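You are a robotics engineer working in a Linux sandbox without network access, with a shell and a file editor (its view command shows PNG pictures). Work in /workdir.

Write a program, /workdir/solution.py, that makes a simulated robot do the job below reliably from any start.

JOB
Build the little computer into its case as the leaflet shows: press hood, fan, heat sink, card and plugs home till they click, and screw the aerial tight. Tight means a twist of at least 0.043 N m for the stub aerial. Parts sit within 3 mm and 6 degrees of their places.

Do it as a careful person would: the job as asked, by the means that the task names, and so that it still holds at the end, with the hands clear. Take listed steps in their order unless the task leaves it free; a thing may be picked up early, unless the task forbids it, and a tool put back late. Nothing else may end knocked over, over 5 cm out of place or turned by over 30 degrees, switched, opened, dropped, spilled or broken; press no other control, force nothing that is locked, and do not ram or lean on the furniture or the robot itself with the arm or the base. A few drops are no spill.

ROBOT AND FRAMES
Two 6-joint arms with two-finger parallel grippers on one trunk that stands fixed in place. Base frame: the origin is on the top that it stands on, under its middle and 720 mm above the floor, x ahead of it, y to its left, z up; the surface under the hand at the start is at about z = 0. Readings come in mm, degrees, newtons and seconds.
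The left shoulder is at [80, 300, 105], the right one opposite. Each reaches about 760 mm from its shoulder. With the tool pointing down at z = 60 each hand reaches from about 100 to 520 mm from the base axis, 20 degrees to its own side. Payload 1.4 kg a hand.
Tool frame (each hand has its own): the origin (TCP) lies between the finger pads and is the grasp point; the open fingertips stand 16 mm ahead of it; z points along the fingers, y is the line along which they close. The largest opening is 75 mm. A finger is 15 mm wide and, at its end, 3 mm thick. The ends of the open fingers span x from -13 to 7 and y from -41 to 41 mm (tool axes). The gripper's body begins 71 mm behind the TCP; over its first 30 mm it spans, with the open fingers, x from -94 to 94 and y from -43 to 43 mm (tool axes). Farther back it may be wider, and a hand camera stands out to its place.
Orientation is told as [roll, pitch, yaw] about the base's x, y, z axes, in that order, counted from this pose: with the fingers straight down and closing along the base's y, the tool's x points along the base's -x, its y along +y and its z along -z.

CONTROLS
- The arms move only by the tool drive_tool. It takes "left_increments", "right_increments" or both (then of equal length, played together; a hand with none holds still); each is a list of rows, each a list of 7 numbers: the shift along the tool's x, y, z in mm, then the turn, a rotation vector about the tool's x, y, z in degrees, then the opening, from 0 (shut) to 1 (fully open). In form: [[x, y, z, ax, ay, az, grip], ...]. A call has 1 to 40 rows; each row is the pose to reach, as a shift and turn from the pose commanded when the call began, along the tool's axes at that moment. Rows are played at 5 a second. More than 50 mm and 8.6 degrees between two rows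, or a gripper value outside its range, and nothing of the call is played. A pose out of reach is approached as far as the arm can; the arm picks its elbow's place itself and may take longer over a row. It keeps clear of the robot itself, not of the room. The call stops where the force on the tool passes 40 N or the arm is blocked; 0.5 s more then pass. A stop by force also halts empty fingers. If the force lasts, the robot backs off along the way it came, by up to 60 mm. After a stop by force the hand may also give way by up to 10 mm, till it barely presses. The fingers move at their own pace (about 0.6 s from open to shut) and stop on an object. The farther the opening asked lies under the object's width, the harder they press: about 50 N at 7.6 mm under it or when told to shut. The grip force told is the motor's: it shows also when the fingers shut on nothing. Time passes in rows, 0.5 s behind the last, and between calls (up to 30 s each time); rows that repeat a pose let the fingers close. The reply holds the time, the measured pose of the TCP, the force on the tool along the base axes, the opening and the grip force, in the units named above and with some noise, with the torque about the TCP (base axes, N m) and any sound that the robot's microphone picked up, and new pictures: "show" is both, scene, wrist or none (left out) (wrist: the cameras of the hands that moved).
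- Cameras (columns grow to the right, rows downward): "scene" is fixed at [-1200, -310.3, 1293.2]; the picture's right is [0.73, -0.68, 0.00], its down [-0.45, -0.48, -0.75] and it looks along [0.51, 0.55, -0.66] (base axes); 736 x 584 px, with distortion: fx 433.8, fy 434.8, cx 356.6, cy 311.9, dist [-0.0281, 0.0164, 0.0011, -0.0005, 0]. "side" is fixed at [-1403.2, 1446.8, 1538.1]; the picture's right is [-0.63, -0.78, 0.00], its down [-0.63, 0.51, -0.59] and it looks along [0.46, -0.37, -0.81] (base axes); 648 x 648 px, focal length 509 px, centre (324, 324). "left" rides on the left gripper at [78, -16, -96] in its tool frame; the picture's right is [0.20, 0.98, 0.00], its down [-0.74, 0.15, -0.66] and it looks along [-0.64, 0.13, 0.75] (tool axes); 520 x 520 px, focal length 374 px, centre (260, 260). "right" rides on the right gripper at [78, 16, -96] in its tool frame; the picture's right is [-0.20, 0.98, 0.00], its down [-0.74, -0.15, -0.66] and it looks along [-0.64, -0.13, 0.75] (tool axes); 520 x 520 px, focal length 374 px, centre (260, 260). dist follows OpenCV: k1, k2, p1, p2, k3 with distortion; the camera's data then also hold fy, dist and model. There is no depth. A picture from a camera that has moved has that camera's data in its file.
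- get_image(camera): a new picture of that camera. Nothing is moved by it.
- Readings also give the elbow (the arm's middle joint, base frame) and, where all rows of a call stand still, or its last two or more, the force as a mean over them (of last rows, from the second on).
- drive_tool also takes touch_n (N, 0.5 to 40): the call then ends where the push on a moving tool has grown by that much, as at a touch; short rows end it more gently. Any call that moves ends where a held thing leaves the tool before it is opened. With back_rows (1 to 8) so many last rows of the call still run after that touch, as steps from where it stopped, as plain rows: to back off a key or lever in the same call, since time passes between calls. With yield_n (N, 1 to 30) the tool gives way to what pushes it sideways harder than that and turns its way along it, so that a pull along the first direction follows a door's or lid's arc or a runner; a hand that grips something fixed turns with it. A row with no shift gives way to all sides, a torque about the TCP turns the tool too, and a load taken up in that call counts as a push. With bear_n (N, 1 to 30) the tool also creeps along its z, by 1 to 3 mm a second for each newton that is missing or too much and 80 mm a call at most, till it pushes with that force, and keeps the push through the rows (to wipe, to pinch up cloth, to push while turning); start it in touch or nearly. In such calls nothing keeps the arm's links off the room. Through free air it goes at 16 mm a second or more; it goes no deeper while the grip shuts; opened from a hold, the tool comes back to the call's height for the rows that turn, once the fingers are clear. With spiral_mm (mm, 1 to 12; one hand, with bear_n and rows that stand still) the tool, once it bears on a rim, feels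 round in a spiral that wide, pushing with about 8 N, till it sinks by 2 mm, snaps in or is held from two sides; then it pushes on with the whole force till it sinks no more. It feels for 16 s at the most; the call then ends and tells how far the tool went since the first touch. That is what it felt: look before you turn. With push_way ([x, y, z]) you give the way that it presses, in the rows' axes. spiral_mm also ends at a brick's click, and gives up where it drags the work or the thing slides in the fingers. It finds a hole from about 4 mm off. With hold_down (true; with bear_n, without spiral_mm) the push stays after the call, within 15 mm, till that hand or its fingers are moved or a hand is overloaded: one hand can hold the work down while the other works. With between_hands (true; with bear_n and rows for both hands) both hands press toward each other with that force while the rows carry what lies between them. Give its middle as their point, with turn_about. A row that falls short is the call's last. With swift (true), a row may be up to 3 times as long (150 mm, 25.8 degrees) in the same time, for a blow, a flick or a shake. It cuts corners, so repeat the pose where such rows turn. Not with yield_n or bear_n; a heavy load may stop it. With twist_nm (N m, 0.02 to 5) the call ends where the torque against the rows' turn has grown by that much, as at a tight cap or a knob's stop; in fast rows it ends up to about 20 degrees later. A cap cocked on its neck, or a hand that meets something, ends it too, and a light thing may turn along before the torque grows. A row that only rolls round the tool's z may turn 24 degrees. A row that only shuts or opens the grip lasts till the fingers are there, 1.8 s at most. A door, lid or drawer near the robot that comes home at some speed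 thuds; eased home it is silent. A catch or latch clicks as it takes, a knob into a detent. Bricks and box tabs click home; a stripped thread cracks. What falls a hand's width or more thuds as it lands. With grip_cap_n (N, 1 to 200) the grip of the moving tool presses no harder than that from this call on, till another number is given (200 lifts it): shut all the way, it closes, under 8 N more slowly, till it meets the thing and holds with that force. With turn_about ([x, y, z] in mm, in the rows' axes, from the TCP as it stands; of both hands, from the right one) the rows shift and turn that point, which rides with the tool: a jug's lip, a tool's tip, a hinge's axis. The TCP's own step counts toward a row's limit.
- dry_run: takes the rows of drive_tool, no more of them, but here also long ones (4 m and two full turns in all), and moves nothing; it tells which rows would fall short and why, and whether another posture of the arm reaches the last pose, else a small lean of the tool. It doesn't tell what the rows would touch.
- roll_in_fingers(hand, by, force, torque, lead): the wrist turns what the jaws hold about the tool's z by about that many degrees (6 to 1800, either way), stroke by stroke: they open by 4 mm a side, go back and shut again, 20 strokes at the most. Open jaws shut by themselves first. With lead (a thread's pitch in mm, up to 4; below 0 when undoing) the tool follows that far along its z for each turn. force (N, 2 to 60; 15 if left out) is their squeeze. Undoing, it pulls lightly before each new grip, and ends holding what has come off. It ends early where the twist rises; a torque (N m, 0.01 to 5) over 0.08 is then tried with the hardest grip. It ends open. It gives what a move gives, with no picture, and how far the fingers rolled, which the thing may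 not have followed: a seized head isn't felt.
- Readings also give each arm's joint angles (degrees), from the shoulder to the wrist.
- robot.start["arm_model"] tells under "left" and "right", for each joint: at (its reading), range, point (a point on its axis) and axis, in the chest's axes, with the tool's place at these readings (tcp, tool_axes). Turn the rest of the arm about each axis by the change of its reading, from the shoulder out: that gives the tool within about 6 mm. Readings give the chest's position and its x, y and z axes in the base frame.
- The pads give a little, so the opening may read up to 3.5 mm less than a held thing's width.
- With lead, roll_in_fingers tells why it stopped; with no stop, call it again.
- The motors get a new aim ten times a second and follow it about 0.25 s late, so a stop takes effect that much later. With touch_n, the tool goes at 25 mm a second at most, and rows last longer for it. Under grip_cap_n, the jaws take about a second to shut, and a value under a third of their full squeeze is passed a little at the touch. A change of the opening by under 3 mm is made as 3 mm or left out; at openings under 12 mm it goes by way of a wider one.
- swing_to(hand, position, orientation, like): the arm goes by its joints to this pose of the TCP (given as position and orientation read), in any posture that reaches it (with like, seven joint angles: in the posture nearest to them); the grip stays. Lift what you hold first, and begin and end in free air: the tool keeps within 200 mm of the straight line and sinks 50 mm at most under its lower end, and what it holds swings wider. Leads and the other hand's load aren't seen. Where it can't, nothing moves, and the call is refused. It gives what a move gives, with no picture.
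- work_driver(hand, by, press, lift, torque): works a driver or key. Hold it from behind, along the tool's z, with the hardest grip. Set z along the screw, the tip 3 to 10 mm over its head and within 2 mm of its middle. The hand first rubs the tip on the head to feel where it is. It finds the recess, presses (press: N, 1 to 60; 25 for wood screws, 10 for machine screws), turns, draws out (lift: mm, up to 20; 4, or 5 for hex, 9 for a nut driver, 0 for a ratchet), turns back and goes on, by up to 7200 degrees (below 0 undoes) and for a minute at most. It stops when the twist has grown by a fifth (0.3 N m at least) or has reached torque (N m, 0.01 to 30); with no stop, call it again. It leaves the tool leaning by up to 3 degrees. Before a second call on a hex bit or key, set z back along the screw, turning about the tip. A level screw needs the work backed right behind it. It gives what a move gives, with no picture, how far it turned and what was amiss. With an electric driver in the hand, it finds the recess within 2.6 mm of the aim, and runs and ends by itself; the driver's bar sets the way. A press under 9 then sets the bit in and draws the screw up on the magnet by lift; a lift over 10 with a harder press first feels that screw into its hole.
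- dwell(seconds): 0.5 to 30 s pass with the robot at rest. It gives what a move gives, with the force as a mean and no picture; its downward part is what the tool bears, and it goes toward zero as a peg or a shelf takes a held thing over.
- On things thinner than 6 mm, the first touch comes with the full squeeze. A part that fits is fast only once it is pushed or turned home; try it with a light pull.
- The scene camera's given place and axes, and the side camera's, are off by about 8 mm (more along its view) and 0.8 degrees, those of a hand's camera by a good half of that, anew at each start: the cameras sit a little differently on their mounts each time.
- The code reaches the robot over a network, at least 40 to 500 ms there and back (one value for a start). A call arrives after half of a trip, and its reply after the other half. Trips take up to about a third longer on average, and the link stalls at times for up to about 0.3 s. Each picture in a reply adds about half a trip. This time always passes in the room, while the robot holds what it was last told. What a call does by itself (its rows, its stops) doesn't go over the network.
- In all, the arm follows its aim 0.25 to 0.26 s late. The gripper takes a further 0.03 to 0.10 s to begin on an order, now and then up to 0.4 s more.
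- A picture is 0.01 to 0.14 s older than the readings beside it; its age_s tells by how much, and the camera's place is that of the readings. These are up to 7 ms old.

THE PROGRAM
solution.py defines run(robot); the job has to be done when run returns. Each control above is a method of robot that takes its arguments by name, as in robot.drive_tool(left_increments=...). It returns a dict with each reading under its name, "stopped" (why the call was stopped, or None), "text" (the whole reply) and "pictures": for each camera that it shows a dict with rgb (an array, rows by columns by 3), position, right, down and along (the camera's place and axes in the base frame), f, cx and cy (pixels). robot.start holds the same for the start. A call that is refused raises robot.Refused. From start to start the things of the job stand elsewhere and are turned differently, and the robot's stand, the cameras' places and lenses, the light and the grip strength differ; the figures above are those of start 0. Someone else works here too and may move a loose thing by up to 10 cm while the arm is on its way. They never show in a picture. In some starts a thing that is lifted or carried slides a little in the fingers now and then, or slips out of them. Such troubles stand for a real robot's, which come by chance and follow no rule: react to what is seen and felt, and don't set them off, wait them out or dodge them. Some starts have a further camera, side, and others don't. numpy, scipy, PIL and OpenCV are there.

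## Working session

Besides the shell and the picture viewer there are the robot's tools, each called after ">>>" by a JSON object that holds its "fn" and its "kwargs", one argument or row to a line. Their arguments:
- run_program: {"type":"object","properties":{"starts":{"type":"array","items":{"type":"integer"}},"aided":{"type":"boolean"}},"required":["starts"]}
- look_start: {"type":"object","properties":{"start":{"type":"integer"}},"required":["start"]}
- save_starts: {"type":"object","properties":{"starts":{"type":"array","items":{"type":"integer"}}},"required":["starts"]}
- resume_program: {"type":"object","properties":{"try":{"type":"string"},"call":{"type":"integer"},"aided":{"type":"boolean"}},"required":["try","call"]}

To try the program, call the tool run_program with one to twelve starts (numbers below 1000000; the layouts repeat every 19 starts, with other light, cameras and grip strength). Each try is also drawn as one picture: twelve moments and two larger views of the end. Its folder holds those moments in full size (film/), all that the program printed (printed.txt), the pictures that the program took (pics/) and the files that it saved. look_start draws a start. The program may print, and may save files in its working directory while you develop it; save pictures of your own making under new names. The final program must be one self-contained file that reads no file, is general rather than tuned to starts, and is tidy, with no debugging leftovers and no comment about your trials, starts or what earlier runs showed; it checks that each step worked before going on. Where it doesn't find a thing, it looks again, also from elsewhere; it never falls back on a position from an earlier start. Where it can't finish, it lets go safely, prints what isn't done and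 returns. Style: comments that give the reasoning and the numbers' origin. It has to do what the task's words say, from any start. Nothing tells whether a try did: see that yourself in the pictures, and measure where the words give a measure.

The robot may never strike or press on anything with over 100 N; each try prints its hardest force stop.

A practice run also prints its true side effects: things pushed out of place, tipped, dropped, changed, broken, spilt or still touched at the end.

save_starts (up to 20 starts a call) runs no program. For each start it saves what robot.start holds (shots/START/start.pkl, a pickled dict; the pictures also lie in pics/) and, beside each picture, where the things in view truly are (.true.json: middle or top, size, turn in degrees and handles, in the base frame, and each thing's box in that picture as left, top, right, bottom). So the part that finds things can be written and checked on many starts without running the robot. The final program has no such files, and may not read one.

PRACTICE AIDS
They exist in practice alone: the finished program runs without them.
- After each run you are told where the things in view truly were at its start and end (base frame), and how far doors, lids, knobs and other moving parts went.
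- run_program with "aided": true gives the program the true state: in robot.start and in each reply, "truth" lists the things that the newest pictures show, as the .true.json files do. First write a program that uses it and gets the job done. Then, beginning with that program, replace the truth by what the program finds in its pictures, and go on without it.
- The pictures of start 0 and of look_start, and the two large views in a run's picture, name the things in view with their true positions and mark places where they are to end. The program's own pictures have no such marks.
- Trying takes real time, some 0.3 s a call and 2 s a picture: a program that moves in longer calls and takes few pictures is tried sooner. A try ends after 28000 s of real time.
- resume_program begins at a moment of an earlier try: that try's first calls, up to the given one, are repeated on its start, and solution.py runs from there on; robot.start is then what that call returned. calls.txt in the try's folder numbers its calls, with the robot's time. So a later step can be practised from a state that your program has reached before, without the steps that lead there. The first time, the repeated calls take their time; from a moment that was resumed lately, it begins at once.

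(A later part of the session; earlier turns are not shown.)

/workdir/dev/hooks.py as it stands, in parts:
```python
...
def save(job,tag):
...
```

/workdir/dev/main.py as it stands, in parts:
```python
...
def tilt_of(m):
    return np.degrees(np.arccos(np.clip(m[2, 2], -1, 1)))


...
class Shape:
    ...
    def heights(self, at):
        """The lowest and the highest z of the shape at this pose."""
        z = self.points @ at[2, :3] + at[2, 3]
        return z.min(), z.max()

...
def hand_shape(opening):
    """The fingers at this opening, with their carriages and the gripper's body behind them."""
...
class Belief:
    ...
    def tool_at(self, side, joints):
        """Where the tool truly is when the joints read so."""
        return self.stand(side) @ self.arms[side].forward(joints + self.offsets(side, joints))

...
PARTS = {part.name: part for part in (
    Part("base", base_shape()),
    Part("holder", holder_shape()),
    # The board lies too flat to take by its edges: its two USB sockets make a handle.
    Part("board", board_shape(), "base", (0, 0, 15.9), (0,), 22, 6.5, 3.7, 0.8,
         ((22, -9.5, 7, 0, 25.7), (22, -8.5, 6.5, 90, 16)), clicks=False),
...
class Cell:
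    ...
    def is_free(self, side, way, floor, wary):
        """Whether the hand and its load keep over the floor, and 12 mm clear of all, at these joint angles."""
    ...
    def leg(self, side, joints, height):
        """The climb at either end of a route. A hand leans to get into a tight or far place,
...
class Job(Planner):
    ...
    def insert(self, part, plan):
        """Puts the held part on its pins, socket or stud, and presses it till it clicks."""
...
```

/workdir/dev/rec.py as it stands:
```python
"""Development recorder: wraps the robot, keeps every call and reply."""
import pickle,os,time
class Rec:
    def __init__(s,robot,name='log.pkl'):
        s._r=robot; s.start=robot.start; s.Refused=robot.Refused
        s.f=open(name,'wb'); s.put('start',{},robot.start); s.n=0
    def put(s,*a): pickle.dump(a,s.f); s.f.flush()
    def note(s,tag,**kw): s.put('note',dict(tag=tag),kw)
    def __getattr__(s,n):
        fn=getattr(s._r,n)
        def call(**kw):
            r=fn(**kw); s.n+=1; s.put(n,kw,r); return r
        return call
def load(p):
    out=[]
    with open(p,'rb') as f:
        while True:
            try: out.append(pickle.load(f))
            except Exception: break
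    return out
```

View /tmp/a.png

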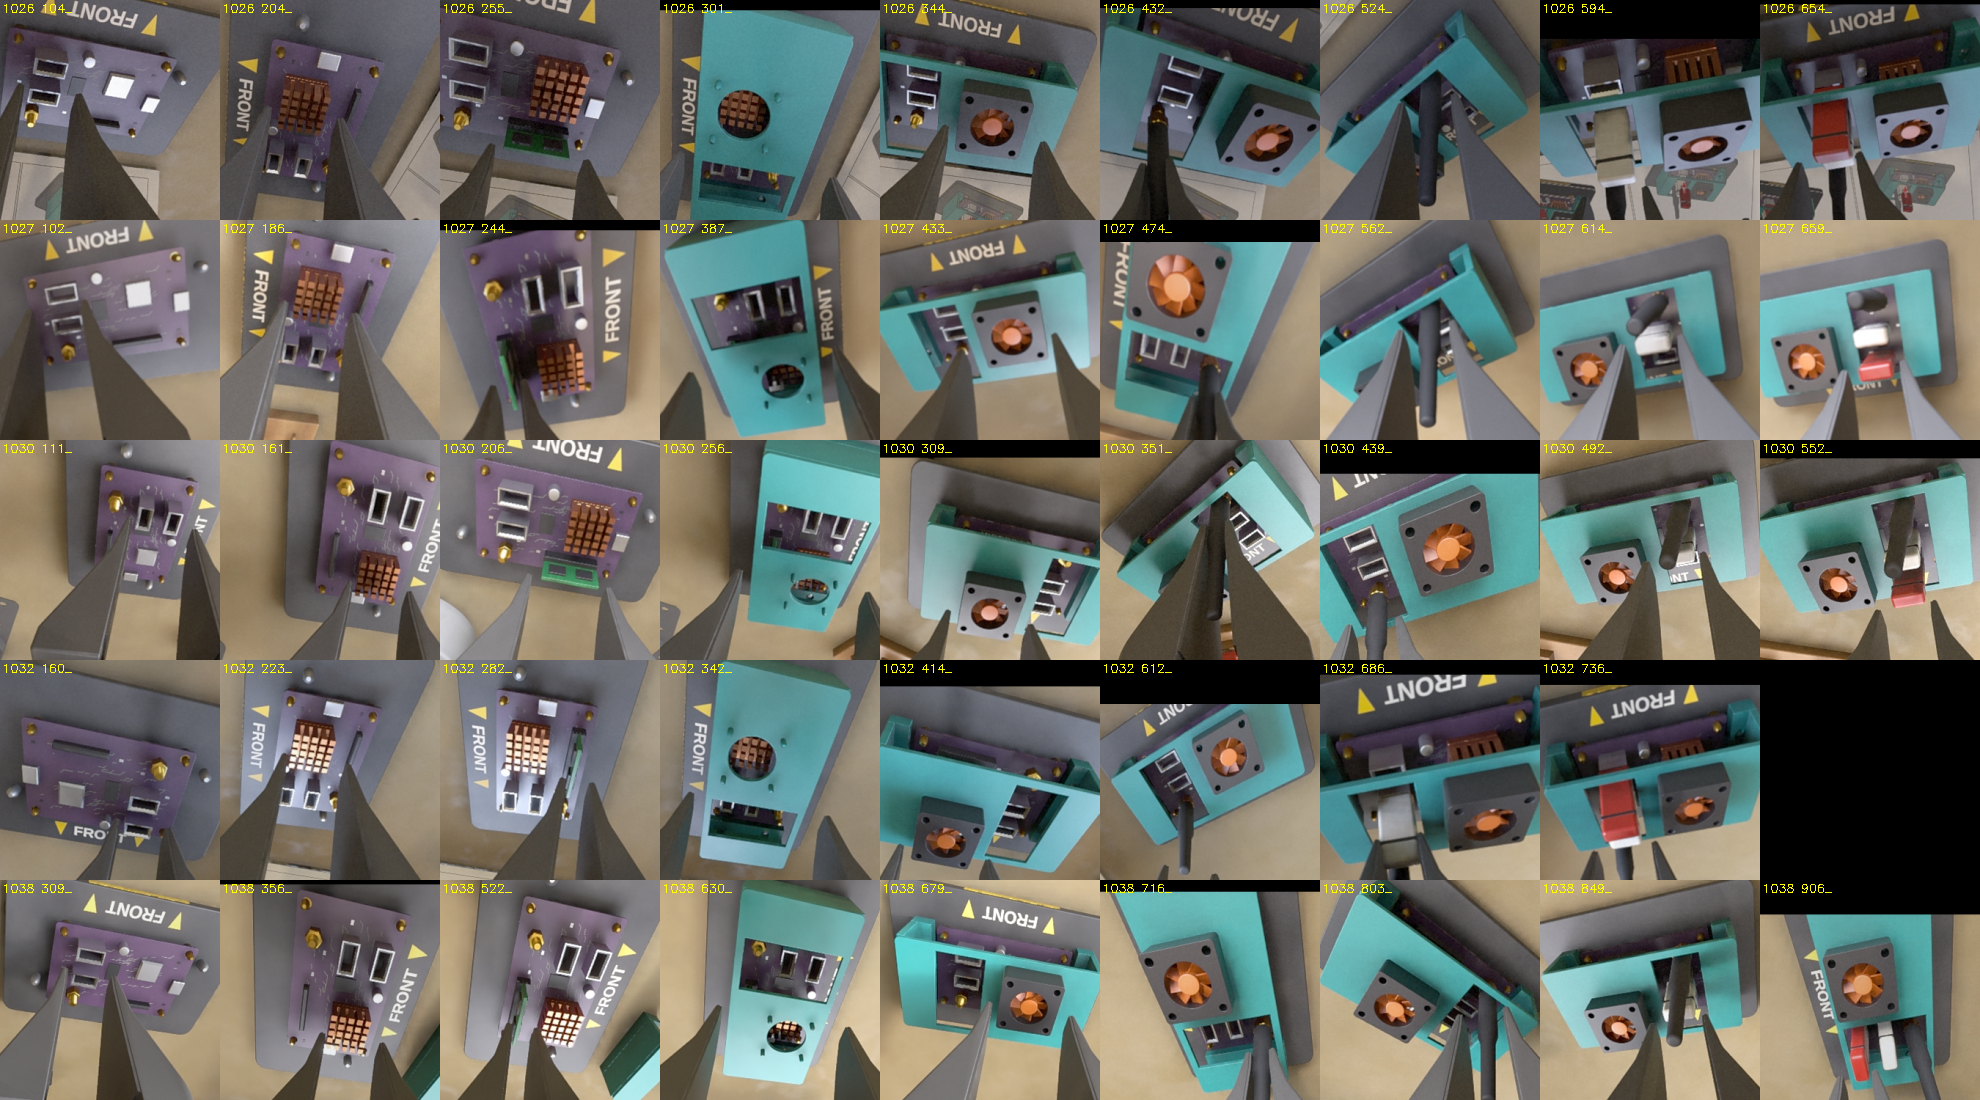

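>>> {"fn": "run_program", "kwargs": {
  "starts": [1034,1035,1036,1037,1039,1040,1041,1042,1043,1048,1050,1060]
}}

```text
start 1034: the program ran to its end; ended at 779 s after 688 calls; force stops 0; side effects: none; picture: runs/049_start1034/film.png
truly, at the start (base frame, mm): case base middle [187.0, 14.0, 12.0], turned 170.0 degrees; computer board middle [244.0, 172.0, 9.0], turned -34.0 degrees; heat sink middle [367.0, 91.0, 9.0], turned 94.0 degrees; servo card middle [147.0, 115.0, 13.0], turned -137.0 degrees; case hood middle [299.0, 313.0, 22.0], turned 98.0 degrees; cooling fan middle [109.0, -188.0, 8.0], turned 17.0 degrees; stub aerial middle [243.0, -160.0, 58.0], turned -62.0 degrees; memory stick middle [181.0, -127.0, 41.0], turned -62.0 degrees; leaflet middle [523.0, 136.0, 118.0], turned -92.0 degrees; trackball ball middle [178.0, -291.0, 25.0], turned -11.0 degrees; small dish middle [178.0, -291.0, 11.0], turned -113.0 degrees; wrist rest middle [257.0, 480.0, 12.0], turned 0.0 degrees; small dish middle [182.0, 395.0, 11.0], turned -90.0 degrees; plug holder middle [212.0, -143.0, 11.0], turned -62.0 degrees; key cap middle [297.0, 570.0, 8.0], turned -90.0 degrees; key switch middle [237.0, 585.0, 11.0], turned -90.0 degrees
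truly, at the end (base frame, mm): case base middle [187.0, 14.0, 12.0], turned 170.0 degrees; computer board middle [187.0, 14.0, 25.0], turned 170.0 degrees; heat sink middle [206.0, 18.0, 27.0], turned 170.0 degrees; servo card middle [197.0, -7.0, 31.0], turned 169.0 degrees; case hood middle [187.0, 14.0, 32.0], turned 170.0 degrees; cooling fan middle [206.0, 18.0, 56.0], turned 79.0 degrees; stub aerial middle [158.0, 1.0, 71.0], turned 109.0 degrees; trackball receiver middle [166.0, 18.0, 45.0], turned -10.0 degrees; memory stick middle [168.0, 35.0, 49.0], turned -11.0 degrees; trackball ball middle [178.0, -291.0, 25.0], turned -11.0 degrees; small dish middle [182.0, 395.0, 11.0], turned -90.0 degrees; small dish middle [178.0, -291.0, 11.0], turned -113.0 degrees; wrist rest middle [257.0, 480.0, 12.0], turned 0.0 degrees; plug holder middle [212.0, -144.0, 11.0], turned -63.0 degrees; key cap middle [297.0, 570.0, 8.0], turned -90.0 degrees; key switch middle [237.0, 585.0, 11.0], turned -90.0 degrees
Trouble with the fan: the right arm would fall short.
Done: all parts are in, and the aerial is tight.

start 1035: the program ran to its end; ended at 675 s after 639 calls; force stops 0; side effects: none; picture: runs/049_start1035/film.png
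truly, at the start (base frame, mm): case base middle [180.0, 9.0, 12.0], turned -42.0 degrees; computer board middle [172.0, 179.0, 9.0], turned 79.0 degrees; heat sink middle [52.0, 65.0, 9.0], turned 24.0 degrees; servo card middle [252.0, -247.0, 13.0], turned -63.0 degrees; case hood middle [296.0, 217.0, 22.0], turned -4.0 degrees; cooling fan middle [20.0, -105.0, 8.0], turned 93.0 degrees; stub aerial middle [247.0, -190.0, 58.0], turned -82.0 degrees; trackball receiver middle [207.0, -193.0, 37.0], turned -82.0 degrees; memory stick middle [199.0, -138.0, 41.0], turned -82.0 degrees; leaflet middle [481.0, -100.0, 118.0], turned -90.0 degrees; wrist rest middle [257.0, 430.0, 12.0], turned 0.0 degrees; trackball ball middle [194.0, -348.0, 25.0], turned 26.0 degrees; small dish middle [194.0, -348.0, 11.0], turned -76.0 degrees; small dish middle [182.0, 345.0, 11.0], turned -90.0 degrees; plug holder middle [223.0, -163.0, 11.0], turned -82.0 degrees; key cap middle [297.0, 520.0, 8.0], turned -90.0 degrees
truly, at the end (base frame, mm): case base middle [180.0, 9.0, 12.0], turned -42.0 degrees; computer board middle [180.0, 10.0, 25.0], turned -42.0 degrees; heat sink middle [161.0, 16.0, 27.0], turned -41.0 degrees; servo card middle [182.0, 33.0, 31.0], turned 139.0 degrees; case hood middle [180.0, 9.0, 32.0], turned -42.0 degrees; cooling fan middle [162.0, 16.0, 56.0], turned 138.0 degrees; stub aerial middle [211.0, 6.0, 71.0], turned -42.0 degrees; trackball receiver middle [197.0, -5.0, 45.0], turned -42.0 degrees; memory stick middle [185.0, -18.0, 49.0], turned -43.0 degrees; trackball ball middle [194.0, -348.0, 25.0], turned 26.0 degrees; small dish middle [194.0, -348.0, 11.0], turned -76.0 degrees; wrist rest middle [257.0, 430.0, 12.0], turned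 0.0 degrees; small dish middle [182.0, 345.0, 11.0], turned -90.0 degrees; key cap middle [297.0, 520.0, 8.0], turned -90.0 degrees; plug holder middle [222.0, -164.0, 11.0], turned -82.0 degrees; key switch middle [237.0, 535.0, 11.0], turned -90.0 degrees
Done: all parts are in, and the aerial is tight.

start 1036: the program ran to its end; ended at 831 s after 859 calls; force stops 0; side effects: none; picture: runs/049_start1036/film.png
truly, at the start (base frame, mm): case base middle [251.0, 11.0, 12.0], turned 171.0 degrees; computer board middle [115.0, 165.0, 9.0], turned -136.0 degrees; heat sink middle [280.0, 165.0, 9.0], turned 5.0 degrees; servo card middle [165.0, -252.0, 13.0], turned 34.0 degrees; case hood middle [419.0, 186.0, 22.0], turned 85.0 degrees; cooling fan middle [192.0, -137.0, 8.0], turned 138.0 degrees; stub aerial middle [321.0, -173.0, 58.0], turned -85.0 degrees; trackball receiver middle [281.0, -175.0, 37.0], turned -85.0 degrees; memory stick middle [276.0, -119.0, 41.0], turned -85.0 degrees; trackball ball middle [283.0, -307.0, 25.0], turned -19.0 degrees; wrist rest middle [307.0, 380.0, 12.0], turned 0.0 degrees; small dish middle [283.0, -307.0, 11.0], turned -121.0 degrees; small dish middle [232.0, 295.0, 11.0], turned -90.0 degrees; key cap middle [347.0, 470.0, 8.0], turned -90.0 degrees; plug holder middle [298.0, -145.0, 11.0], turned -85.0 degrees; leaflet middle [552.0, -109.0, 118.0], turned -94.0 degrees
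truly, at the end (base frame, mm): case base middle [251.0, 11.0, 12.0], turned 171.0 degrees; computer board middle [251.0, 11.0, 25.0], turned 171.0 degrees; heat sink middle [270.0, 16.0, 27.0], turned 81.0 degrees; case hood middle [251.0, 11.0, 32.0], turned 171.0 degrees; cooling fan middle [270.0, 16.0, 56.0], turned 81.0 degrees; stub aerial middle [223.0, -2.0, 71.0], turned 170.0 degrees; trackball receiver middle [229.0, 15.0, 45.0], turned -8.0 degrees; memory stick middle [232.0, 32.0, 49.0], turned 171.0 degrees; trackball ball middle [283.0, -307.0, 25.0], turned -19.0 degrees; wrist rest middle [307.0, 380.0, 12.0], turned 0.0 degrees; small dish middle [283.0, -307.0, 11.0], turned -121.0 degrees; small dish middle [232.0, 295.0, 11.0], turned -90.0 degrees; key switch middle [287.0, 485.0, 11.0], turned -90.0 degrees; key cap middle [347.0, 470.0, 8.0], turned -90.0 degrees; switch board middle [222.0, 495.0, 7.0], turned -90.0 degrees; key switch middle [287.0, 540.0, 11.0], turned -90.0 degrees
Trouble with the board: the fingers do not get round the board.
Trouble with the board: the right arm would fall short.
Trouble with the board: the fingers do not get round the board.
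Trouble with the hood: the hood is not where it was.
Done: all parts are in, and the aerial is tight.

start 1037: the program ran to its end; ended at 859 s after 597 calls; force stops 0; side effects: none; picture: runs/049_start1037/film.png
truly, at the start (base frame, mm): case base middle [335.0, -60.0, 12.0], turned -104.0 degrees; computer board middle [201.0, 185.0, 9.0], turned 132.0 degrees; heat sink middle [343.0, -186.0, 9.0], turned -29.0 degrees; servo card middle [188.0, 16.0, 13.0], turned -5.0 degrees; case hood middle [433.0, 284.0, 22.0], turned 34.0 degrees; cooling fan middle [218.0, -334.0, 8.0], turned -129.0 degrees; stub aerial middle [187.0, -178.0, 58.0], turned -111.0 degrees; trackball receiver middle [151.0, -161.0, 37.0], turned -111.0 degrees; memory stick middle [171.0, -109.0, 41.0], turned -111.0 degrees; trackball ball middle [384.0, -302.0, 25.0], turned 27.0 degrees; small dish middle [384.0, -302.0, 11.0], turned -75.0 degrees; wrist rest middle [307.0, 380.0, 12.0], turned 0.0 degrees; small dish middle [232.0, 295.0, 11.0], turned -90.0 degrees; resin ball middle [427.0, 535.0, 33.0], turned -90.0 degrees; switch board middle [222.0, 495.0, 7.0], turned -90.0 degrees; plug holder middle [180.0, -143.0, 11.0], turned -111.0 degrees
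truly, at the end (base frame, mm): case base middle [335.0, -60.0, 12.0], turned -104.0 degrees; computer board middle [335.0, -61.0, 25.0], turned -104.0 degrees; heat sink middle [331.0, -41.0, 27.0], turned 76.0 degrees; case hood middle [335.0, -60.0, 32.0], turned -103.0 degrees; cooling fan middle [332.0, -41.0, 56.0], turned -104.0 degrees; stub aerial middle [346.0, -90.0, 71.0], turned 77.0 degrees; trackball receiver middle [330.0, -82.0, 45.0], turned -104.0 degrees; memory stick middle [313.0, -78.0, 49.0], turned -104.0 degrees; wrist rest middle [307.0, 380.0, 12.0], turned 0.0 degrees; small dish middle [232.0, 295.0, 11.0], turned -90.0 degrees; trackball ball middle [384.0, -302.0, 25.0], turned 27.0 degrees; small dish middle [384.0, -302.0, 11.0], turned -75.0 degrees; switch board middle [222.0, 495.0, 7.0], turned -90.0 degrees; key switch middle [287.0, 540.0, 11.0], turned -90.0 degrees; key cap middle [347.0, 535.0, 8.0], turned -90.0 degrees; plug holder middle [180.0, -142.0, 11.0], turned -112.0 degrees
Trouble with the fan: the fan is not where it was.
Done: all parts are in, and the aerial is tight.

start 1039: the program ran to its end; ended at 823 s after 764 calls; force stops 0; side effects: none; picture: runs/049_start1039/film.png
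truly, at the start (base frame, mm): case base middle [260.0, 138.0, 12.0], turned -93.0 degrees; computer board middle [104.0, 124.0, 9.0], turned 127.0 degrees; heat sink middle [89.0, -3.0, 9.0], turned -131.0 degrees; servo card middle [146.0, 258.0, 13.0], turned -12.0 degrees; case hood middle [408.0, 375.0, 22.0], turned 112.0 degrees; cooling fan middle [294.0, -1.0, 8.0], turned -7.0 degrees; stub aerial middle [235.0, -94.0, 58.0], turned -88.0 degrees; trackball receiver middle [195.0, -94.0, 37.0], turned -88.0 degrees; memory stick middle [193.0, -38.0, 41.0], turned -88.0 degrees; trackball ball middle [317.0, -227.0, 25.0], turned 45.0 degrees; small dish middle [317.0, -227.0, 11.0], turned -57.0 degrees; leaflet middle [473.0, 64.0, 118.0], turned -89.0 degrees; small dish middle [182.0, 445.0, 11.0], turned -90.0 degrees; wrist rest middle [257.0, 530.0, 12.0], turned 0.0 degrees; plug holder middle [214.0, -65.0, 11.0], turned -88.0 degrees; key cap middle [297.0, 620.0, 8.0], turned -90.0 degrees
truly, at the end (base frame, mm): case base middle [260.0, 138.0, 12.0], turned -93.0 degrees; computer board middle [259.0, 138.0, 25.0], turned -93.0 degrees; heat sink middle [252.0, 156.0, 27.0], turned -93.0 degrees; case hood middle [260.0, 138.0, 32.0], turned -93.0 degrees; cooling fan middle [253.0, 156.0, 56.0], turned -3.0 degrees; stub aerial middle [276.0, 111.0, 71.0], turned 148.0 degrees; trackball receiver middle [258.0, 116.0, 45.0], turned 87.0 degrees; memory stick middle [242.0, 116.0, 49.0], turned -92.0 degrees; small dish middle [182.0, 445.0, 11.0], turned -90.0 degrees; trackball ball middle [317.0, -227.0, 25.0], turned 45.0 degrees; small dish middle [317.0, -227.0, 11.0], turned -57.0 degrees; wrist rest middle [257.0, 530.0, 12.0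], turned 0.0 degrees; key cap middle [297.0, 620.0, 8.0], turned -90.0 degrees; key switch middle [237.0, 635.0, 11.0], turned -90.0 degrees; plug holder middle [214.0, -66.0, 11.0], turned -87.0 degrees; switch board middle [172.0, 645.0, 7.0], turned -90.0 degrees
Trouble with the hood: the left arm was stopped: stopped in row 6 (left hand): the held thing left the tool; the commanded pose is now the measured one.
Trouble with the fan: the fan is not where it was.
Done: all parts are in, and the aerial is tight.

start 1040: the program ran to its end; ended at 706 s after 669 calls; force stops 0; side effects: none; picture: runs/049_start1040/film.png
truly, at the start (base frame, mm): case base middle [268.0, 28.0, 12.0], turned 98.0 degrees; computer board middle [126.0, 24.0, 9.0], turned 46.0 degrees; heat sink middle [202.0, 144.0, 9.0], turned -172.0 degrees; servo card middle [175.0, -88.0, 13.0], turned 143.0 degrees; case hood middle [433.0, 323.0, 22.0], turned 70.0 degrees; cooling fan middle [122.0, -134.0, 8.0], turned -18.0 degrees; stub aerial middle [237.0, -215.0, 58.0], turned -100.0 degrees; trackball receiver middle [198.0, -206.0, 37.0], turned -100.0 degrees; memory stick middle [207.0, -151.0, 41.0], turned -100.0 degrees; trackball ball middle [265.0, -320.0, 25.0], turned 50.0 degrees; small dish middle [265.0, -320.0, 11.0], turned -52.0 degrees; wrist rest middle [257.0, 430.0, 12.0], turned 0.0 degrees; plug holder middle [222.0, -182.0, 11.0], turned -100.0 degrees; small dish middle [182.0, 345.0, 11.0], turned -90.0 degrees; key cap middle [297.0, 520.0, 8.0], turned -90.0 degrees; leaflet middle [466.0, 17.0, 118.0], turned -89.0 degrees
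truly, at the end (base frame, mm): case base middle [268.0, 28.0, 12.0], turned 98.0 degrees; computer board middle [268.0, 27.0, 25.0], turned 98.0 degrees; servo card middle [251.0, 11.0, 31.0], turned 98.0 degrees; case hood middle [268.0, 28.0, 32.0], turned 98.0 degrees; cooling fan middle [279.0, 11.0, 56.0], turned 98.0 degrees; stub aerial middle [246.0, 50.0, 71.0], turned -52.0 degrees; trackball receiver middle [265.0, 49.0, 45.0], turned -81.0 degrees; memory stick middle [282.0, 50.0, 49.0], turned 99.0 degrees; trackball ball middle [265.0, -320.0, 25.0], turned 50.0 degrees; small dish middle [265.0, -320.0, 11.0], turned -52.0 degrees; wrist rest middle [257.0, 430.0, 12.0], turned 0.0 degrees; small dish middle [182.0, 345.0, 11.0], turned -90.0 degrees; plug holder middle [223.0, -185.0, 11.0], turned -100.0 degrees; key cap middle [297.0, 520.0, 8.0], turned -90.0 degrees; switch board middle [172.0, 545.0, 7.0], turned -90.0 degrees; key cap middle [297.0, 585.0, 8.0], turned -90.0 degrees
Trouble with the heat sink: the heat sink is not where it was.
Done: all parts are in, and the aerial is tight.

start 1041: the program ran to its end; ended at 730 s after 539 calls; force stops 0; side effects: none; picture: runs/049_start1041/film.png
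truly, at the start (base frame, mm): case base middle [338.0, -267.0, 12.0], turned -100.0 degrees; computer board middle [94.0, -101.0, 9.0], turned -136.0 degrees; servo card middle [341.0, -448.0, 13.0], turned 144.0 degrees; case hood middle [349.0, -32.0, 22.0], turned -69.0 degrees; cooling fan middle [210.0, -206.0, 8.0], turned -173.0 degrees; stub aerial middle [279.0, -473.0, 58.0], turned -91.0 degrees; trackball receiver middle [239.0, -470.0, 37.0], turned -91.0 degrees; memory stick middle [241.0, -414.0, 41.0], turned -91.0 degrees; resin ball middle [427.0, 335.0, 33.0], turned -90.0 degrees; trackball ball middle [149.0, -539.0, 25.0], turned 2.0 degrees; small dish middle [149.0, -539.0, 11.0], turned -100.0 degrees; ball rest middle [427.0, 335.0, 6.0], turned -90.0 degrees; key cap middle [347.0, 270.0, 8.0], turned -90.0 degrees; key cap middle [347.0, 335.0, 8.0], turned -90.0 degrees; wrist rest middle [307.0, 180.0, 12.0], turned 0.0 degrees; plug holder middle [260.0, -442.0, 11.0], turned -91.0 degrees
truly, at the end (base frame, mm): case base middle [338.0, -267.0, 12.0], turned -100.0 degrees; computer board middle [338.0, -267.0, 25.0], turned -99.0 degrees; heat sink middle [333.0, -248.0, 27.0], turned 81.0 degrees; servo card middle [359.0, -256.0, 31.0], turned -100.0 degrees; case hood middle [338.0, -267.0, 32.0], turned -100.0 degrees; cooling fan middle [333.0, -248.0, 56.0], turned 170.0 degrees; stub aerial middle [352.0, -295.0, 71.0], turned -100.0 degrees; trackball receiver middle [334.0, -288.0, 45.0], turned -98.0 degrees; memory stick middle [318.0, -285.0, 49.0], turned -100.0 degrees; key switch middle [287.0, 340.0, 11.0], turned -90.0 degrees; key switch middle [287.0, 285.0, 11.0], turned -90.0 degrees; switch board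 middle [222.0, 295.0, 7.0], turned -90.0 degrees; plug holder middle [260.0, -443.0, 11.0], turned -91.0 degrees; key cap middle [347.0, 335.0, 8.0], turned -90.0 degrees; key cap middle [347.0, 270.0, 8.0], turned -90.0 degrees; trackball base middle [311.0, 480.0, 36.0], turned -90.0 degrees
Done: all parts are in, and the aerial is tight.

start 1042: the program ran to its end; ended at 871 s after 818 calls; force stops 0; side effects: none; picture: runs/049_start1042/film.png
truly, at the start (base frame, mm): case base middle [309.0, 2.0, 12.0], turned -72.0 degrees; computer board middle [190.0, 149.0, 9.0], turned 154.0 degrees; heat sink middle [429.0, 179.0, 9.0], turned -139.0 degrees; servo card middle [304.0, -116.0, 13.0], turned 37.0 degrees; case hood middle [396.0, 311.0, 22.0], turned -173.0 degrees; cooling fan middle [388.0, -255.0, 8.0], turned 163.0 degrees; stub aerial middle [267.0, -200.0, 58.0], turned -90.0 degrees; trackball receiver middle [227.0, -197.0, 37.0], turned -90.0 degrees; memory stick middle [227.0, -141.0, 41.0], turned -90.0 degrees; wrist rest middle [307.0, 430.0, 12.0], turned 0.0 degrees; small dish middle [232.0, 345.0, 11.0], turned -90.0 degrees; plug holder middle [247.0, -170.0, 11.0], turned -90.0 degrees; trackball ball middle [177.0, -280.0, 25.0], turned 9.0 degrees; small dish middle [177.0, -280.0, 11.0], turned -93.0 degrees; key cap middle [347.0, 520.0, 8.0], turned -90.0 degrees; leaflet middle [575.0, -88.0, 118.0], turned -86.0 degrees
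truly, at the end (base frame, mm): case base middle [310.0, 2.0, 12.0], turned -72.0 degrees; computer board middle [310.0, 2.0, 25.0], turned -71.0 degrees; heat sink middle [296.0, 17.0, 27.0], turned -71.0 degrees; servo card middle [323.0, 22.0, 31.0], turned 108.0 degrees; case hood middle [310.0, 2.0, 32.0], turned -71.0 degrees; cooling fan middle [296.0, 17.0, 56.0], turned -162.0 degrees; stub aerial middle [335.0, -16.0, 71.0], turned -162.0 degrees; trackball receiver middle [317.0, -18.0, 45.0], turned -71.0 degrees; memory stick middle [301.0, -24.0, 49.0], turned -71.0 degrees; small dish middle [232.0, 345.0, 11.0], turned -90.0 degrees; trackball ball middle [177.0, -280.0, 25.0], turned 9.0 degrees; wrist rest middle [307.0, 430.0, 12.0], turned 0.0 degrees; small dish middle [177.0, -280.0, 11.0], turned -93.0 degrees; plug holder middle [247.0, -169.0, 11.0], turned -90.0 degrees; switch board middle [222.0, 545.0, 7.0], turned -90.0 degrees; key cap middle [347.0, 585.0, 8.0], turned -90.0 degrees
Trouble with the heat sink: the heat sink is not where it was.
Trouble with the hood: no free way for the right arm.
Done: all parts are in, and the aerial is tight.

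start 1043: the program ran to its end; ended at 825 s after 726 calls; force stops 0; side effects: none; picture: runs/049_start1043/film.png
truly, at the start (base frame, mm): case base middle [319.0, 64.0, 12.0], turned -94.0 degrees; computer board middle [303.0, 258.0, 9.0], turned -99.0 degrees; heat sink middle [375.0, 227.0, 9.0], turned -37.0 degrees; servo card middle [162.0, 171.0, 13.0], turned -101.0 degrees; case hood middle [460.0, 301.0, 22.0], turned -168.0 degrees; cooling fan middle [217.0, 49.0, 8.0], turned -46.0 degrees; stub aerial middle [277.0, -163.0, 58.0], turned -76.0 degrees; trackball receiver middle [238.0, -171.0, 37.0], turned -76.0 degrees; memory stick middle [224.0, -116.0, 41.0], turned -76.0 degrees; trackball ball middle [208.0, -263.0, 25.0], turned 3.0 degrees; small dish middle [232.0, 395.0, 11.0], turned -90.0 degrees; small dish middle [208.0, -263.0, 11.0], turned -99.0 degrees; wrist rest middle [307.0, 480.0, 12.0], turned 0.0 degrees; plug holder middle [251.0, -139.0, 11.0], turned -76.0 degrees; leaflet middle [559.0, -42.0, 118.0], turned -79.0 degrees; key cap middle [347.0, 570.0, 8.0], turned -90.0 degrees
truly, at the end (base frame, mm): case base middle [319.0, 64.0, 12.0], turned -94.0 degrees; computer board middle [319.0, 63.0, 25.0], turned -94.0 degrees; heat sink middle [313.0, 82.0, 27.0], turned -4.0 degrees; case hood middle [319.0, 64.0, 32.0], turned -94.0 degrees; cooling fan middle [312.0, 82.0, 56.0], turned -94.0 degrees; stub aerial middle [335.0, 36.0, 71.0], turned -121.0 degrees; trackball receiver middle [318.0, 41.0, 45.0], turned 85.0 degrees; memory stick middle [301.0, 42.0, 49.0], turned 85.0 degrees; small dish middle [232.0, 395.0, 11.0], turned -90.0 degrees; trackball ball middle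 [208.0, -263.0, 25.0], turned 3.0 degrees; small dish middle [208.0, -263.0, 11.0], turned -99.0 degrees; wrist rest middle [307.0, 480.0, 12.0], turned 0.0 degrees; plug holder middle [254.0, -138.0, 11.0], turned -73.0 degrees; key switch middle [287.0, 585.0, 11.0], turned -90.0 degrees; key cap middle [347.0, 570.0, 8.0], turned -90.0 degrees; switch board middle [222.0, 595.0, 7.0], turned -90.0 degrees
Done: all parts are in, and the aerial is tight.

start 1048: the program ran to its end; ended at 841 s after 807 calls; force stops 0; side effects: none; picture: runs/049_start1048/film.png
truly, at the start (base frame, mm): case base middle [328.0, -59.0, 12.0], turned 72.0 degrees; computer board middle [212.0, 98.0, 9.0], turned 114.0 degrees; heat sink middle [133.0, -240.0, 9.0], turned 24.0 degrees; servo card middle [255.0, -199.0, 13.0], turned -174.0 degrees; case hood middle [377.0, 143.0, 22.0], turned -61.0 degrees; cooling fan middle [182.0, -151.0, 8.0], turned -61.0 degrees; stub aerial middle [321.0, -328.0, 58.0], turned -86.0 degrees; trackball receiver middle [281.0, -329.0, 37.0], turned -86.0 degrees; wrist rest middle [307.0, 330.0, 12.0], turned 0.0 degrees; plug holder middle [299.0, -300.0, 11.0], turned -86.0 degrees; key cap middle [347.0, 420.0, 8.0], turned -90.0 degrees; trackball ball middle [331.0, -426.0, 25.0], turned 39.0 degrees; small dish middle [331.0, -426.0, 11.0], turned -63.0 degrees; leaflet middle [552.0, -179.0, 118.0], turned -87.0 degrees; small dish middle [232.0, 245.0, 11.0], turned -90.0 degrees; resin ball middle [427.0, 485.0, 33.0], turned -90.0 degrees
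truly, at the end (base frame, mm): case base middle [328.0, -59.0, 12.0], turned 72.0 degrees; computer board middle [327.0, -60.0, 25.0], turned 72.0 degrees; heat sink middle [330.0, -79.0, 27.0], turned 162.0 degrees; servo card middle [305.0, -67.0, 31.0], turned -108.0 degrees; case hood middle [328.0, -59.0, 32.0], turned 72.0 degrees; cooling fan middle [330.0, -79.0, 56.0], turned -108.0 degrees; stub aerial middle [318.0, -29.0, 71.0], turned -108.0 degrees; trackball receiver middle [334.0, -39.0, 45.0], turned -108.0 degrees; memory stick middle [350.0, -44.0, 49.0], turned -108.0 degrees; wrist rest middle [307.0, 330.0, 12.0], turned 0.0 degrees; plug holder middle [298.0, -299.0, 11.0], turned -86.0 degrees; trackball ball middle [331.0, -426.0, 25.0], turned 39.0 degrees; switch board middle [222.0, 445.0, 7.0], turned -90.0 degrees; small dish middle [331.0, -426.0, 11.0], turned -63.0 degrees; small dish middle [232.0, 245.0, 11.0], turned -90.0 degrees; key cap middle [347.0, 420.0, 8.0], turned -90.0 degrees
Trouble with the board: no free way for the right arm.
Trouble with the hood: the hood is not where it was.
Done: all parts are in, and the aerial is tight.

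start 1050: the program ran to its end; ended at 734 s after 541 calls; force stops 0; side effects: none; picture: runs/049_start1050/film.png
truly, at the start (base frame, mm): case base middle [301.0, -321.0, 12.0], turned 83.0 degrees; computer board middle [354.0, -171.0, 9.0], turned 49.0 degrees; case hood middle [444.0, -30.0, 22.0], turned 84.0 degrees; cooling fan middle [203.0, -253.0, 8.0], turned 54.0 degrees; stub aerial middle [207.0, -561.0, 58.0], turned -76.0 degrees; trackball receiver middle [168.0, -568.0, 37.0], turned -76.0 degrees; memory stick middle [154.0, -514.0, 41.0], turned -76.0 degrees; resin ball middle [427.0, 235.0, 33.0], turned -90.0 degrees; ball rest middle [427.0, 235.0, 6.0], turned -90.0 degrees; key cap middle [347.0, 235.0, 8.0], turned -90.0 degrees; trackball base middle [311.0, 380.0, 36.0], turned -90.0 degrees; key switch middle [287.0, 240.0, 11.0], turned -90.0 degrees; leaflet middle [549.0, -361.0, 118.0], turned -88.0 degrees; key cap middle [347.0, 170.0, 8.0], turned -90.0 degrees; leaflet middle [581.0, 340.0, 133.0], turned -90.0 degrees; switch board middle [222.0, 195.0, 7.0], turned -90.0 degrees
truly, at the end (base frame, mm): case base middle [301.0, -321.0, 12.0], turned 83.0 degrees; computer board middle [301.0, -320.0, 25.0], turned 83.0 degrees; servo card middle [280.0, -332.0, 31.0], turned -97.0 degrees; case hood middle [301.0, -321.0, 32.0], turned 83.0 degrees; cooling fan middle [307.0, -340.0, 56.0], turned 83.0 degrees; stub aerial middle [286.0, -292.0, 71.0], turned 83.0 degrees; trackball receiver middle [303.0, -299.0, 45.0], turned -97.0 degrees; memory stick middle [321.0, -301.0, 49.0], turned -97.0 degrees; trackball base middle [311.0, 380.0, 36.0], turned -90.0 degrees; key switch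 middle [287.0, 240.0, 11.0], turned -90.0 degrees; key cap middle [347.0, 235.0, 8.0], turned -90.0 degrees; wheel sensor middle [229.0, 525.0, 27.0], turned -90.0 degrees; wheel sensor middle [285.0, 525.0, 27.0], turned -90.0 degrees; switch board middle [222.0, 195.0, 7.0], turned -90.0 degrees; resin ball middle [427.0, 235.0, 33.0], turned -90.0 degrees; key cap middle [347.0, 170.0, 8.0], turned -90.0 degrees
Done: all parts are in, and the aerial is tight.

start 1060: the program ran to its end; ended at 557 s after 511 calls; force stops 0; side effects: none; picture: runs/049_start1060/film.png
truly, at the start (base frame, mm): case base middle [338.0, -267.0, 12.0], turned -100.0 degrees; computer board middle [94.0, -101.0, 9.0], turned -136.0 degrees; heat sink middle [345.0, -384.0, 9.0], turned 60.0 degrees; servo card middle [341.0, -448.0, 13.0], turned 144.0 degrees; case hood middle [349.0, -32.0, 22.0], turned -69.0 degrees; cooling fan middle [210.0, -206.0, 8.0], turned -173.0 degrees; stub aerial middle [279.0, -473.0, 58.0], turned -91.0 degrees; trackball receiver middle [239.0, -470.0, 37.0], turned -91.0 degrees; memory stick middle [241.0, -414.0, 41.0], turned -91.0 degrees; resin ball middle [427.0, 335.0, 33.0], turned -90.0 degrees; trackball ball middle [149.0, -539.0, 25.0], turned 2.0 degrees; small dish middle [149.0, -539.0, 11.0], turned -100.0 degrees; ball rest middle [427.0, 335.0, 6.0], turned -90.0 degrees; key cap middle [347.0, 270.0, 8.0], turned -90.0 degrees; key cap middle [347.0, 335.0, 8.0], turned -90.0 degrees; wrist rest middle [307.0, 180.0, 12.0], turned 0.0 degrees
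truly, at the end (base frame, mm): case base middle [338.0, -267.0, 12.0], turned -100.0 degrees; computer board middle [338.0, -267.0, 25.0], turned -99.0 degrees; heat sink middle [333.0, -248.0, 27.0], turned 81.0 degrees; servo card middle [359.0, -256.0, 31.0], turned -99.0 degrees; case hood middle [338.0, -267.0, 32.0], turned -100.0 degrees; cooling fan middle [333.0, -248.0, 56.0], turned 170.0 degrees; stub aerial middle [352.0, -295.0, 71.0], turned -99.0 degrees; trackball receiver middle [335.0, -288.0, 45.0], turned 79.0 degrees; memory stick middle [318.0, -286.0, 49.0], turned 80.0 degrees; key switch middle [287.0, 340.0, 11.0], turned -90.0 degrees; key switch middle [287.0, 285.0, 11.0], turned -90.0 degrees; switch board middle [222.0, 295.0, 7.0], turned -90.0 degrees; plug holder middle [261.0, -444.0, 11.0], turned -90.0 degrees; key cap middle [347.0, 335.0, 8.0], turned -90.0 degrees; key cap middle [347.0, 270.0, 8.0], turned -90.0 degrees; trackball base middle [311.0, 480.0, 36.0], turned -90.0 degrees
Done: all parts are in, and the aerial is tight.
```

```bash
cd /workdir; python dev/visits.py /tmp/a.png 049_start1036:251,11 049_start1037:335,-60 049_start1039:260,138 049_start1040:268,28 049_start1043:319,64 049_start1050:301,-321; cat runs/049_start1048/printed.txt; awk '{print $4}' runs/049_start1048/calls.txt | uniq -c | head -90 | tr '\n' ' '; ls runs/049_start1048; grep -n swing_to runs/049_start1048/calls.txt runs/049_start1042/calls.txt runs/048_start1029/calls.txt
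```

```text
Trouble with the board: no free way for the right arm.
Trouble with the hood: the hood is not where it was.
Done: all parts are in, and the aerial is tight.
      1 dry_run       1 drive_tool       1 dry_run       1 drive_tool       2 dry_run       1 drive_tool       2 dry_run       1 drive_tool       2 dry_run       1 drive_tool       2 dry_run       1 drive_tool       2 dry_run       1 drive_tool       2 dry_run       1 drive_tool       2 dry_run       1 drive_tool       2 dry_run       1 drive_tool       2 dry_run       1 drive_tool       2 dry_run       1 drive_tool       2 dry_run       1 drive_tool       2 dry_run       1 drive_tool       2 dry_run       1 drive_tool       2 dry_run       1 drive_tool       2 dry_run       1 drive_tool       2 dry_run       1 drive_tool       8 dry_run       1 drive_tool       2 dry_run       1 drive_tool       2 dry_run       1 drive_tool       1 dry_run       1 drive_tool       1 dry_run       1 drive_tool       1 dry_run       2 drive_tool       1 dry_run       1 drive_tool       2 swing_to       1 drive_tool       2 dry_run       1 drive_tool       2 dry_run       1 drive_tool      20 dry_run       1 drive_tool       2 dry_run       1 drive_tool       2 dry_run       1 drive_tool       1 dry_run       1 drive_tool       1 dry_run       2 drive_tool       1 dry_run       1 drive_tool       2 dry_run       1 drive_tool       8 dry_run       1 drive_tool       2 dry_run       1 drive_tool       2 dry_run       1 drive_tool       1 dry_run       2 drive_tool       1 dry_run       1 drive_tool       2 dry_run       1 drive_tool       2 dry_run       1 drive_tool       2 dry_run       1 drive_tool       2 dry_run       1 drive_tool       2 dry_run       1 drive_tool calls.txt
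film
film.png
pics
printed.txt
solution.py
runs/049_start1048/calls.txt:77:77 98.1 s swing_to
runs/049_start1048/calls.txt:78:78 99.0 s swing_to
runs/049_start1048/calls.txt:363:363 298.8 s swing_to
runs/049_start1048/calls.txt:367:367 301.3 s swing_to
runs/049_start1048/calls.txt:800:800 835.1 s swing_to
runs/049_start1048/calls.txt:801:801 836.0 s swing_to
runs/049_start1042/calls.txt:108:108 124.3 s swing_to
runs/049_start1042/calls.txt:112:112 127.2 s swing_to
runs/049_start1042/calls.txt:341:341 353.1 s swing_to
runs/049_start1042/calls.txt:342:342 353.9 s swing_to
runs/049_start1042/calls.txt:811:811 862.8 s swing_to
runs/049_start1042/calls.txt:815:815 865.2 s swing_to
runs/048_start1029/calls.txt:77:77 87.9 s swing_to
runs/048_start1029/calls.txt:78:78 88.7 s swing_to
runs/048_start1029/calls.txt:733:733 680.1 s swing_to
runs/048_start1029/calls.txt:734:734 680.9 s swing_to
```

View /tmp/a.png

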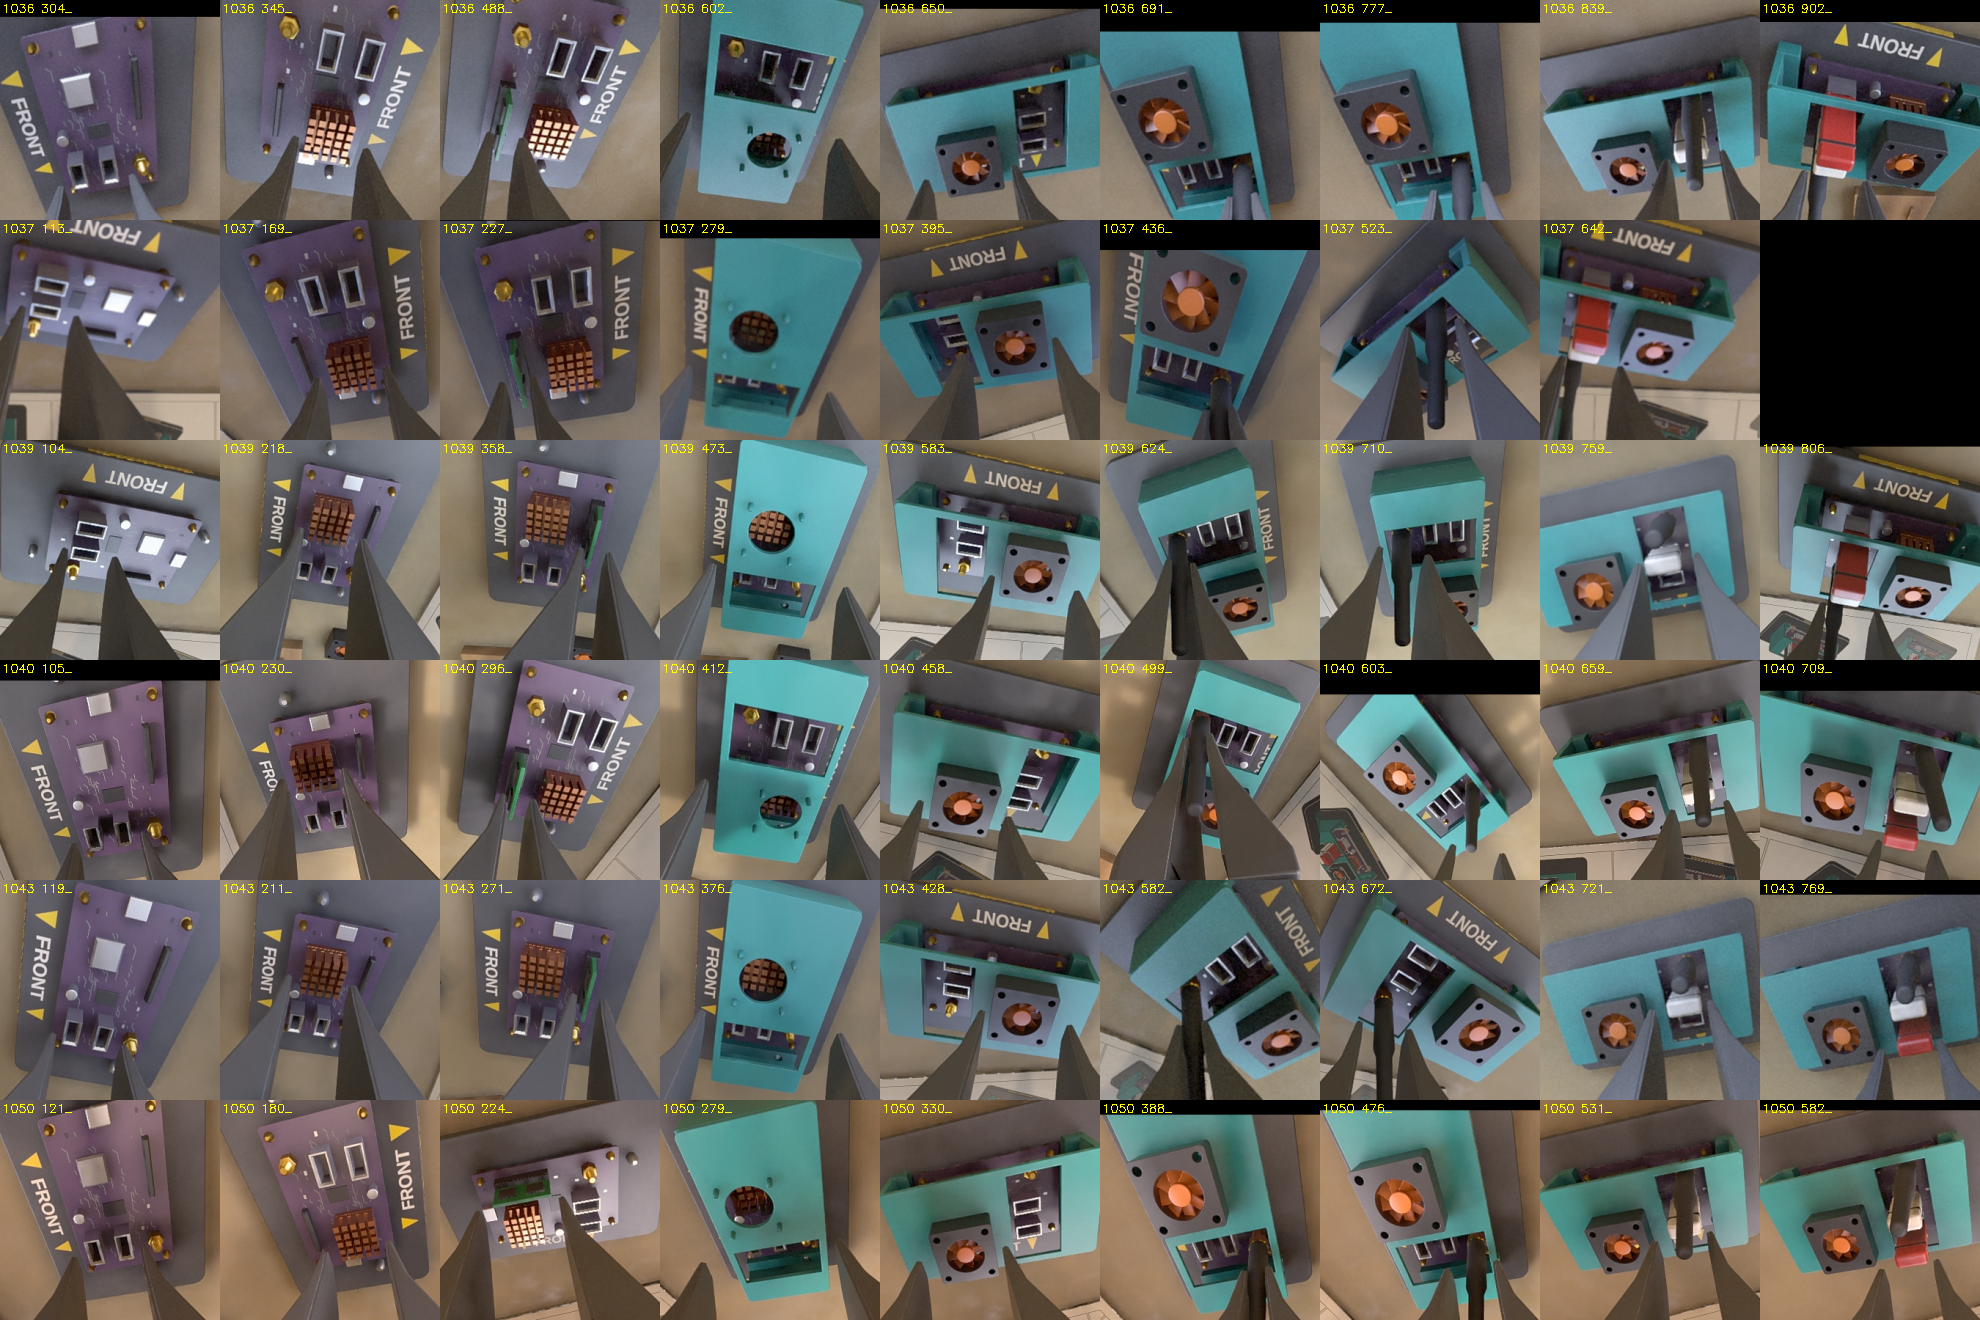

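```bash
cd /workdir/dev; cmp ../solution.py final_048.py && cat > probe10.py <<'EOF'
"""Up to the hood; tells why a route was not found."""
import sys,os; sys.path.insert(0,'/workdir/dev')
import hooks,main,numpy as np
from main import *
hooks.STOP_AT=('hood_done',) if os.getcwd().endswith(('1042',)) else ('boar_done',)
travel0=main.Cell.travel
def travel(self,side,joints,**o):
    try: return travel0(self,side,joints,**o)
    except Trouble as t:
        if 'no free' in str(t):
            hooks.save(self,'noway'); np.save('noway.npy',joints)
            for h in (100,140,180,260):
                for name,j in (('up',self.arms[side].joints),('down',joints)):
                    top=self.leg(side,j,h)[-1]; tool=self.belief.tool_at(side,top)
                    low=PARTS[self.held[side]].shape.heights(tool@self.belief.local[self.held[side]])[0] if self.held[side] else None
                    print('NOWAY',h,name,top.round(),tool[:3,3].round(),round(tilt_of(tool)),low,hand_shape(20).heights(tool)[0],self.is_free(side,[top],80,True),self.is_free(side,[top],80,False))
        raise
main.Cell.travel=travel
run=hooks.dev_run
EOF
cd ..; printf "import sys; sys.path.insert(0,'/workdir/dev')\nfrom probe10 import run\n" > solution.py
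```

```text
(no output)
```

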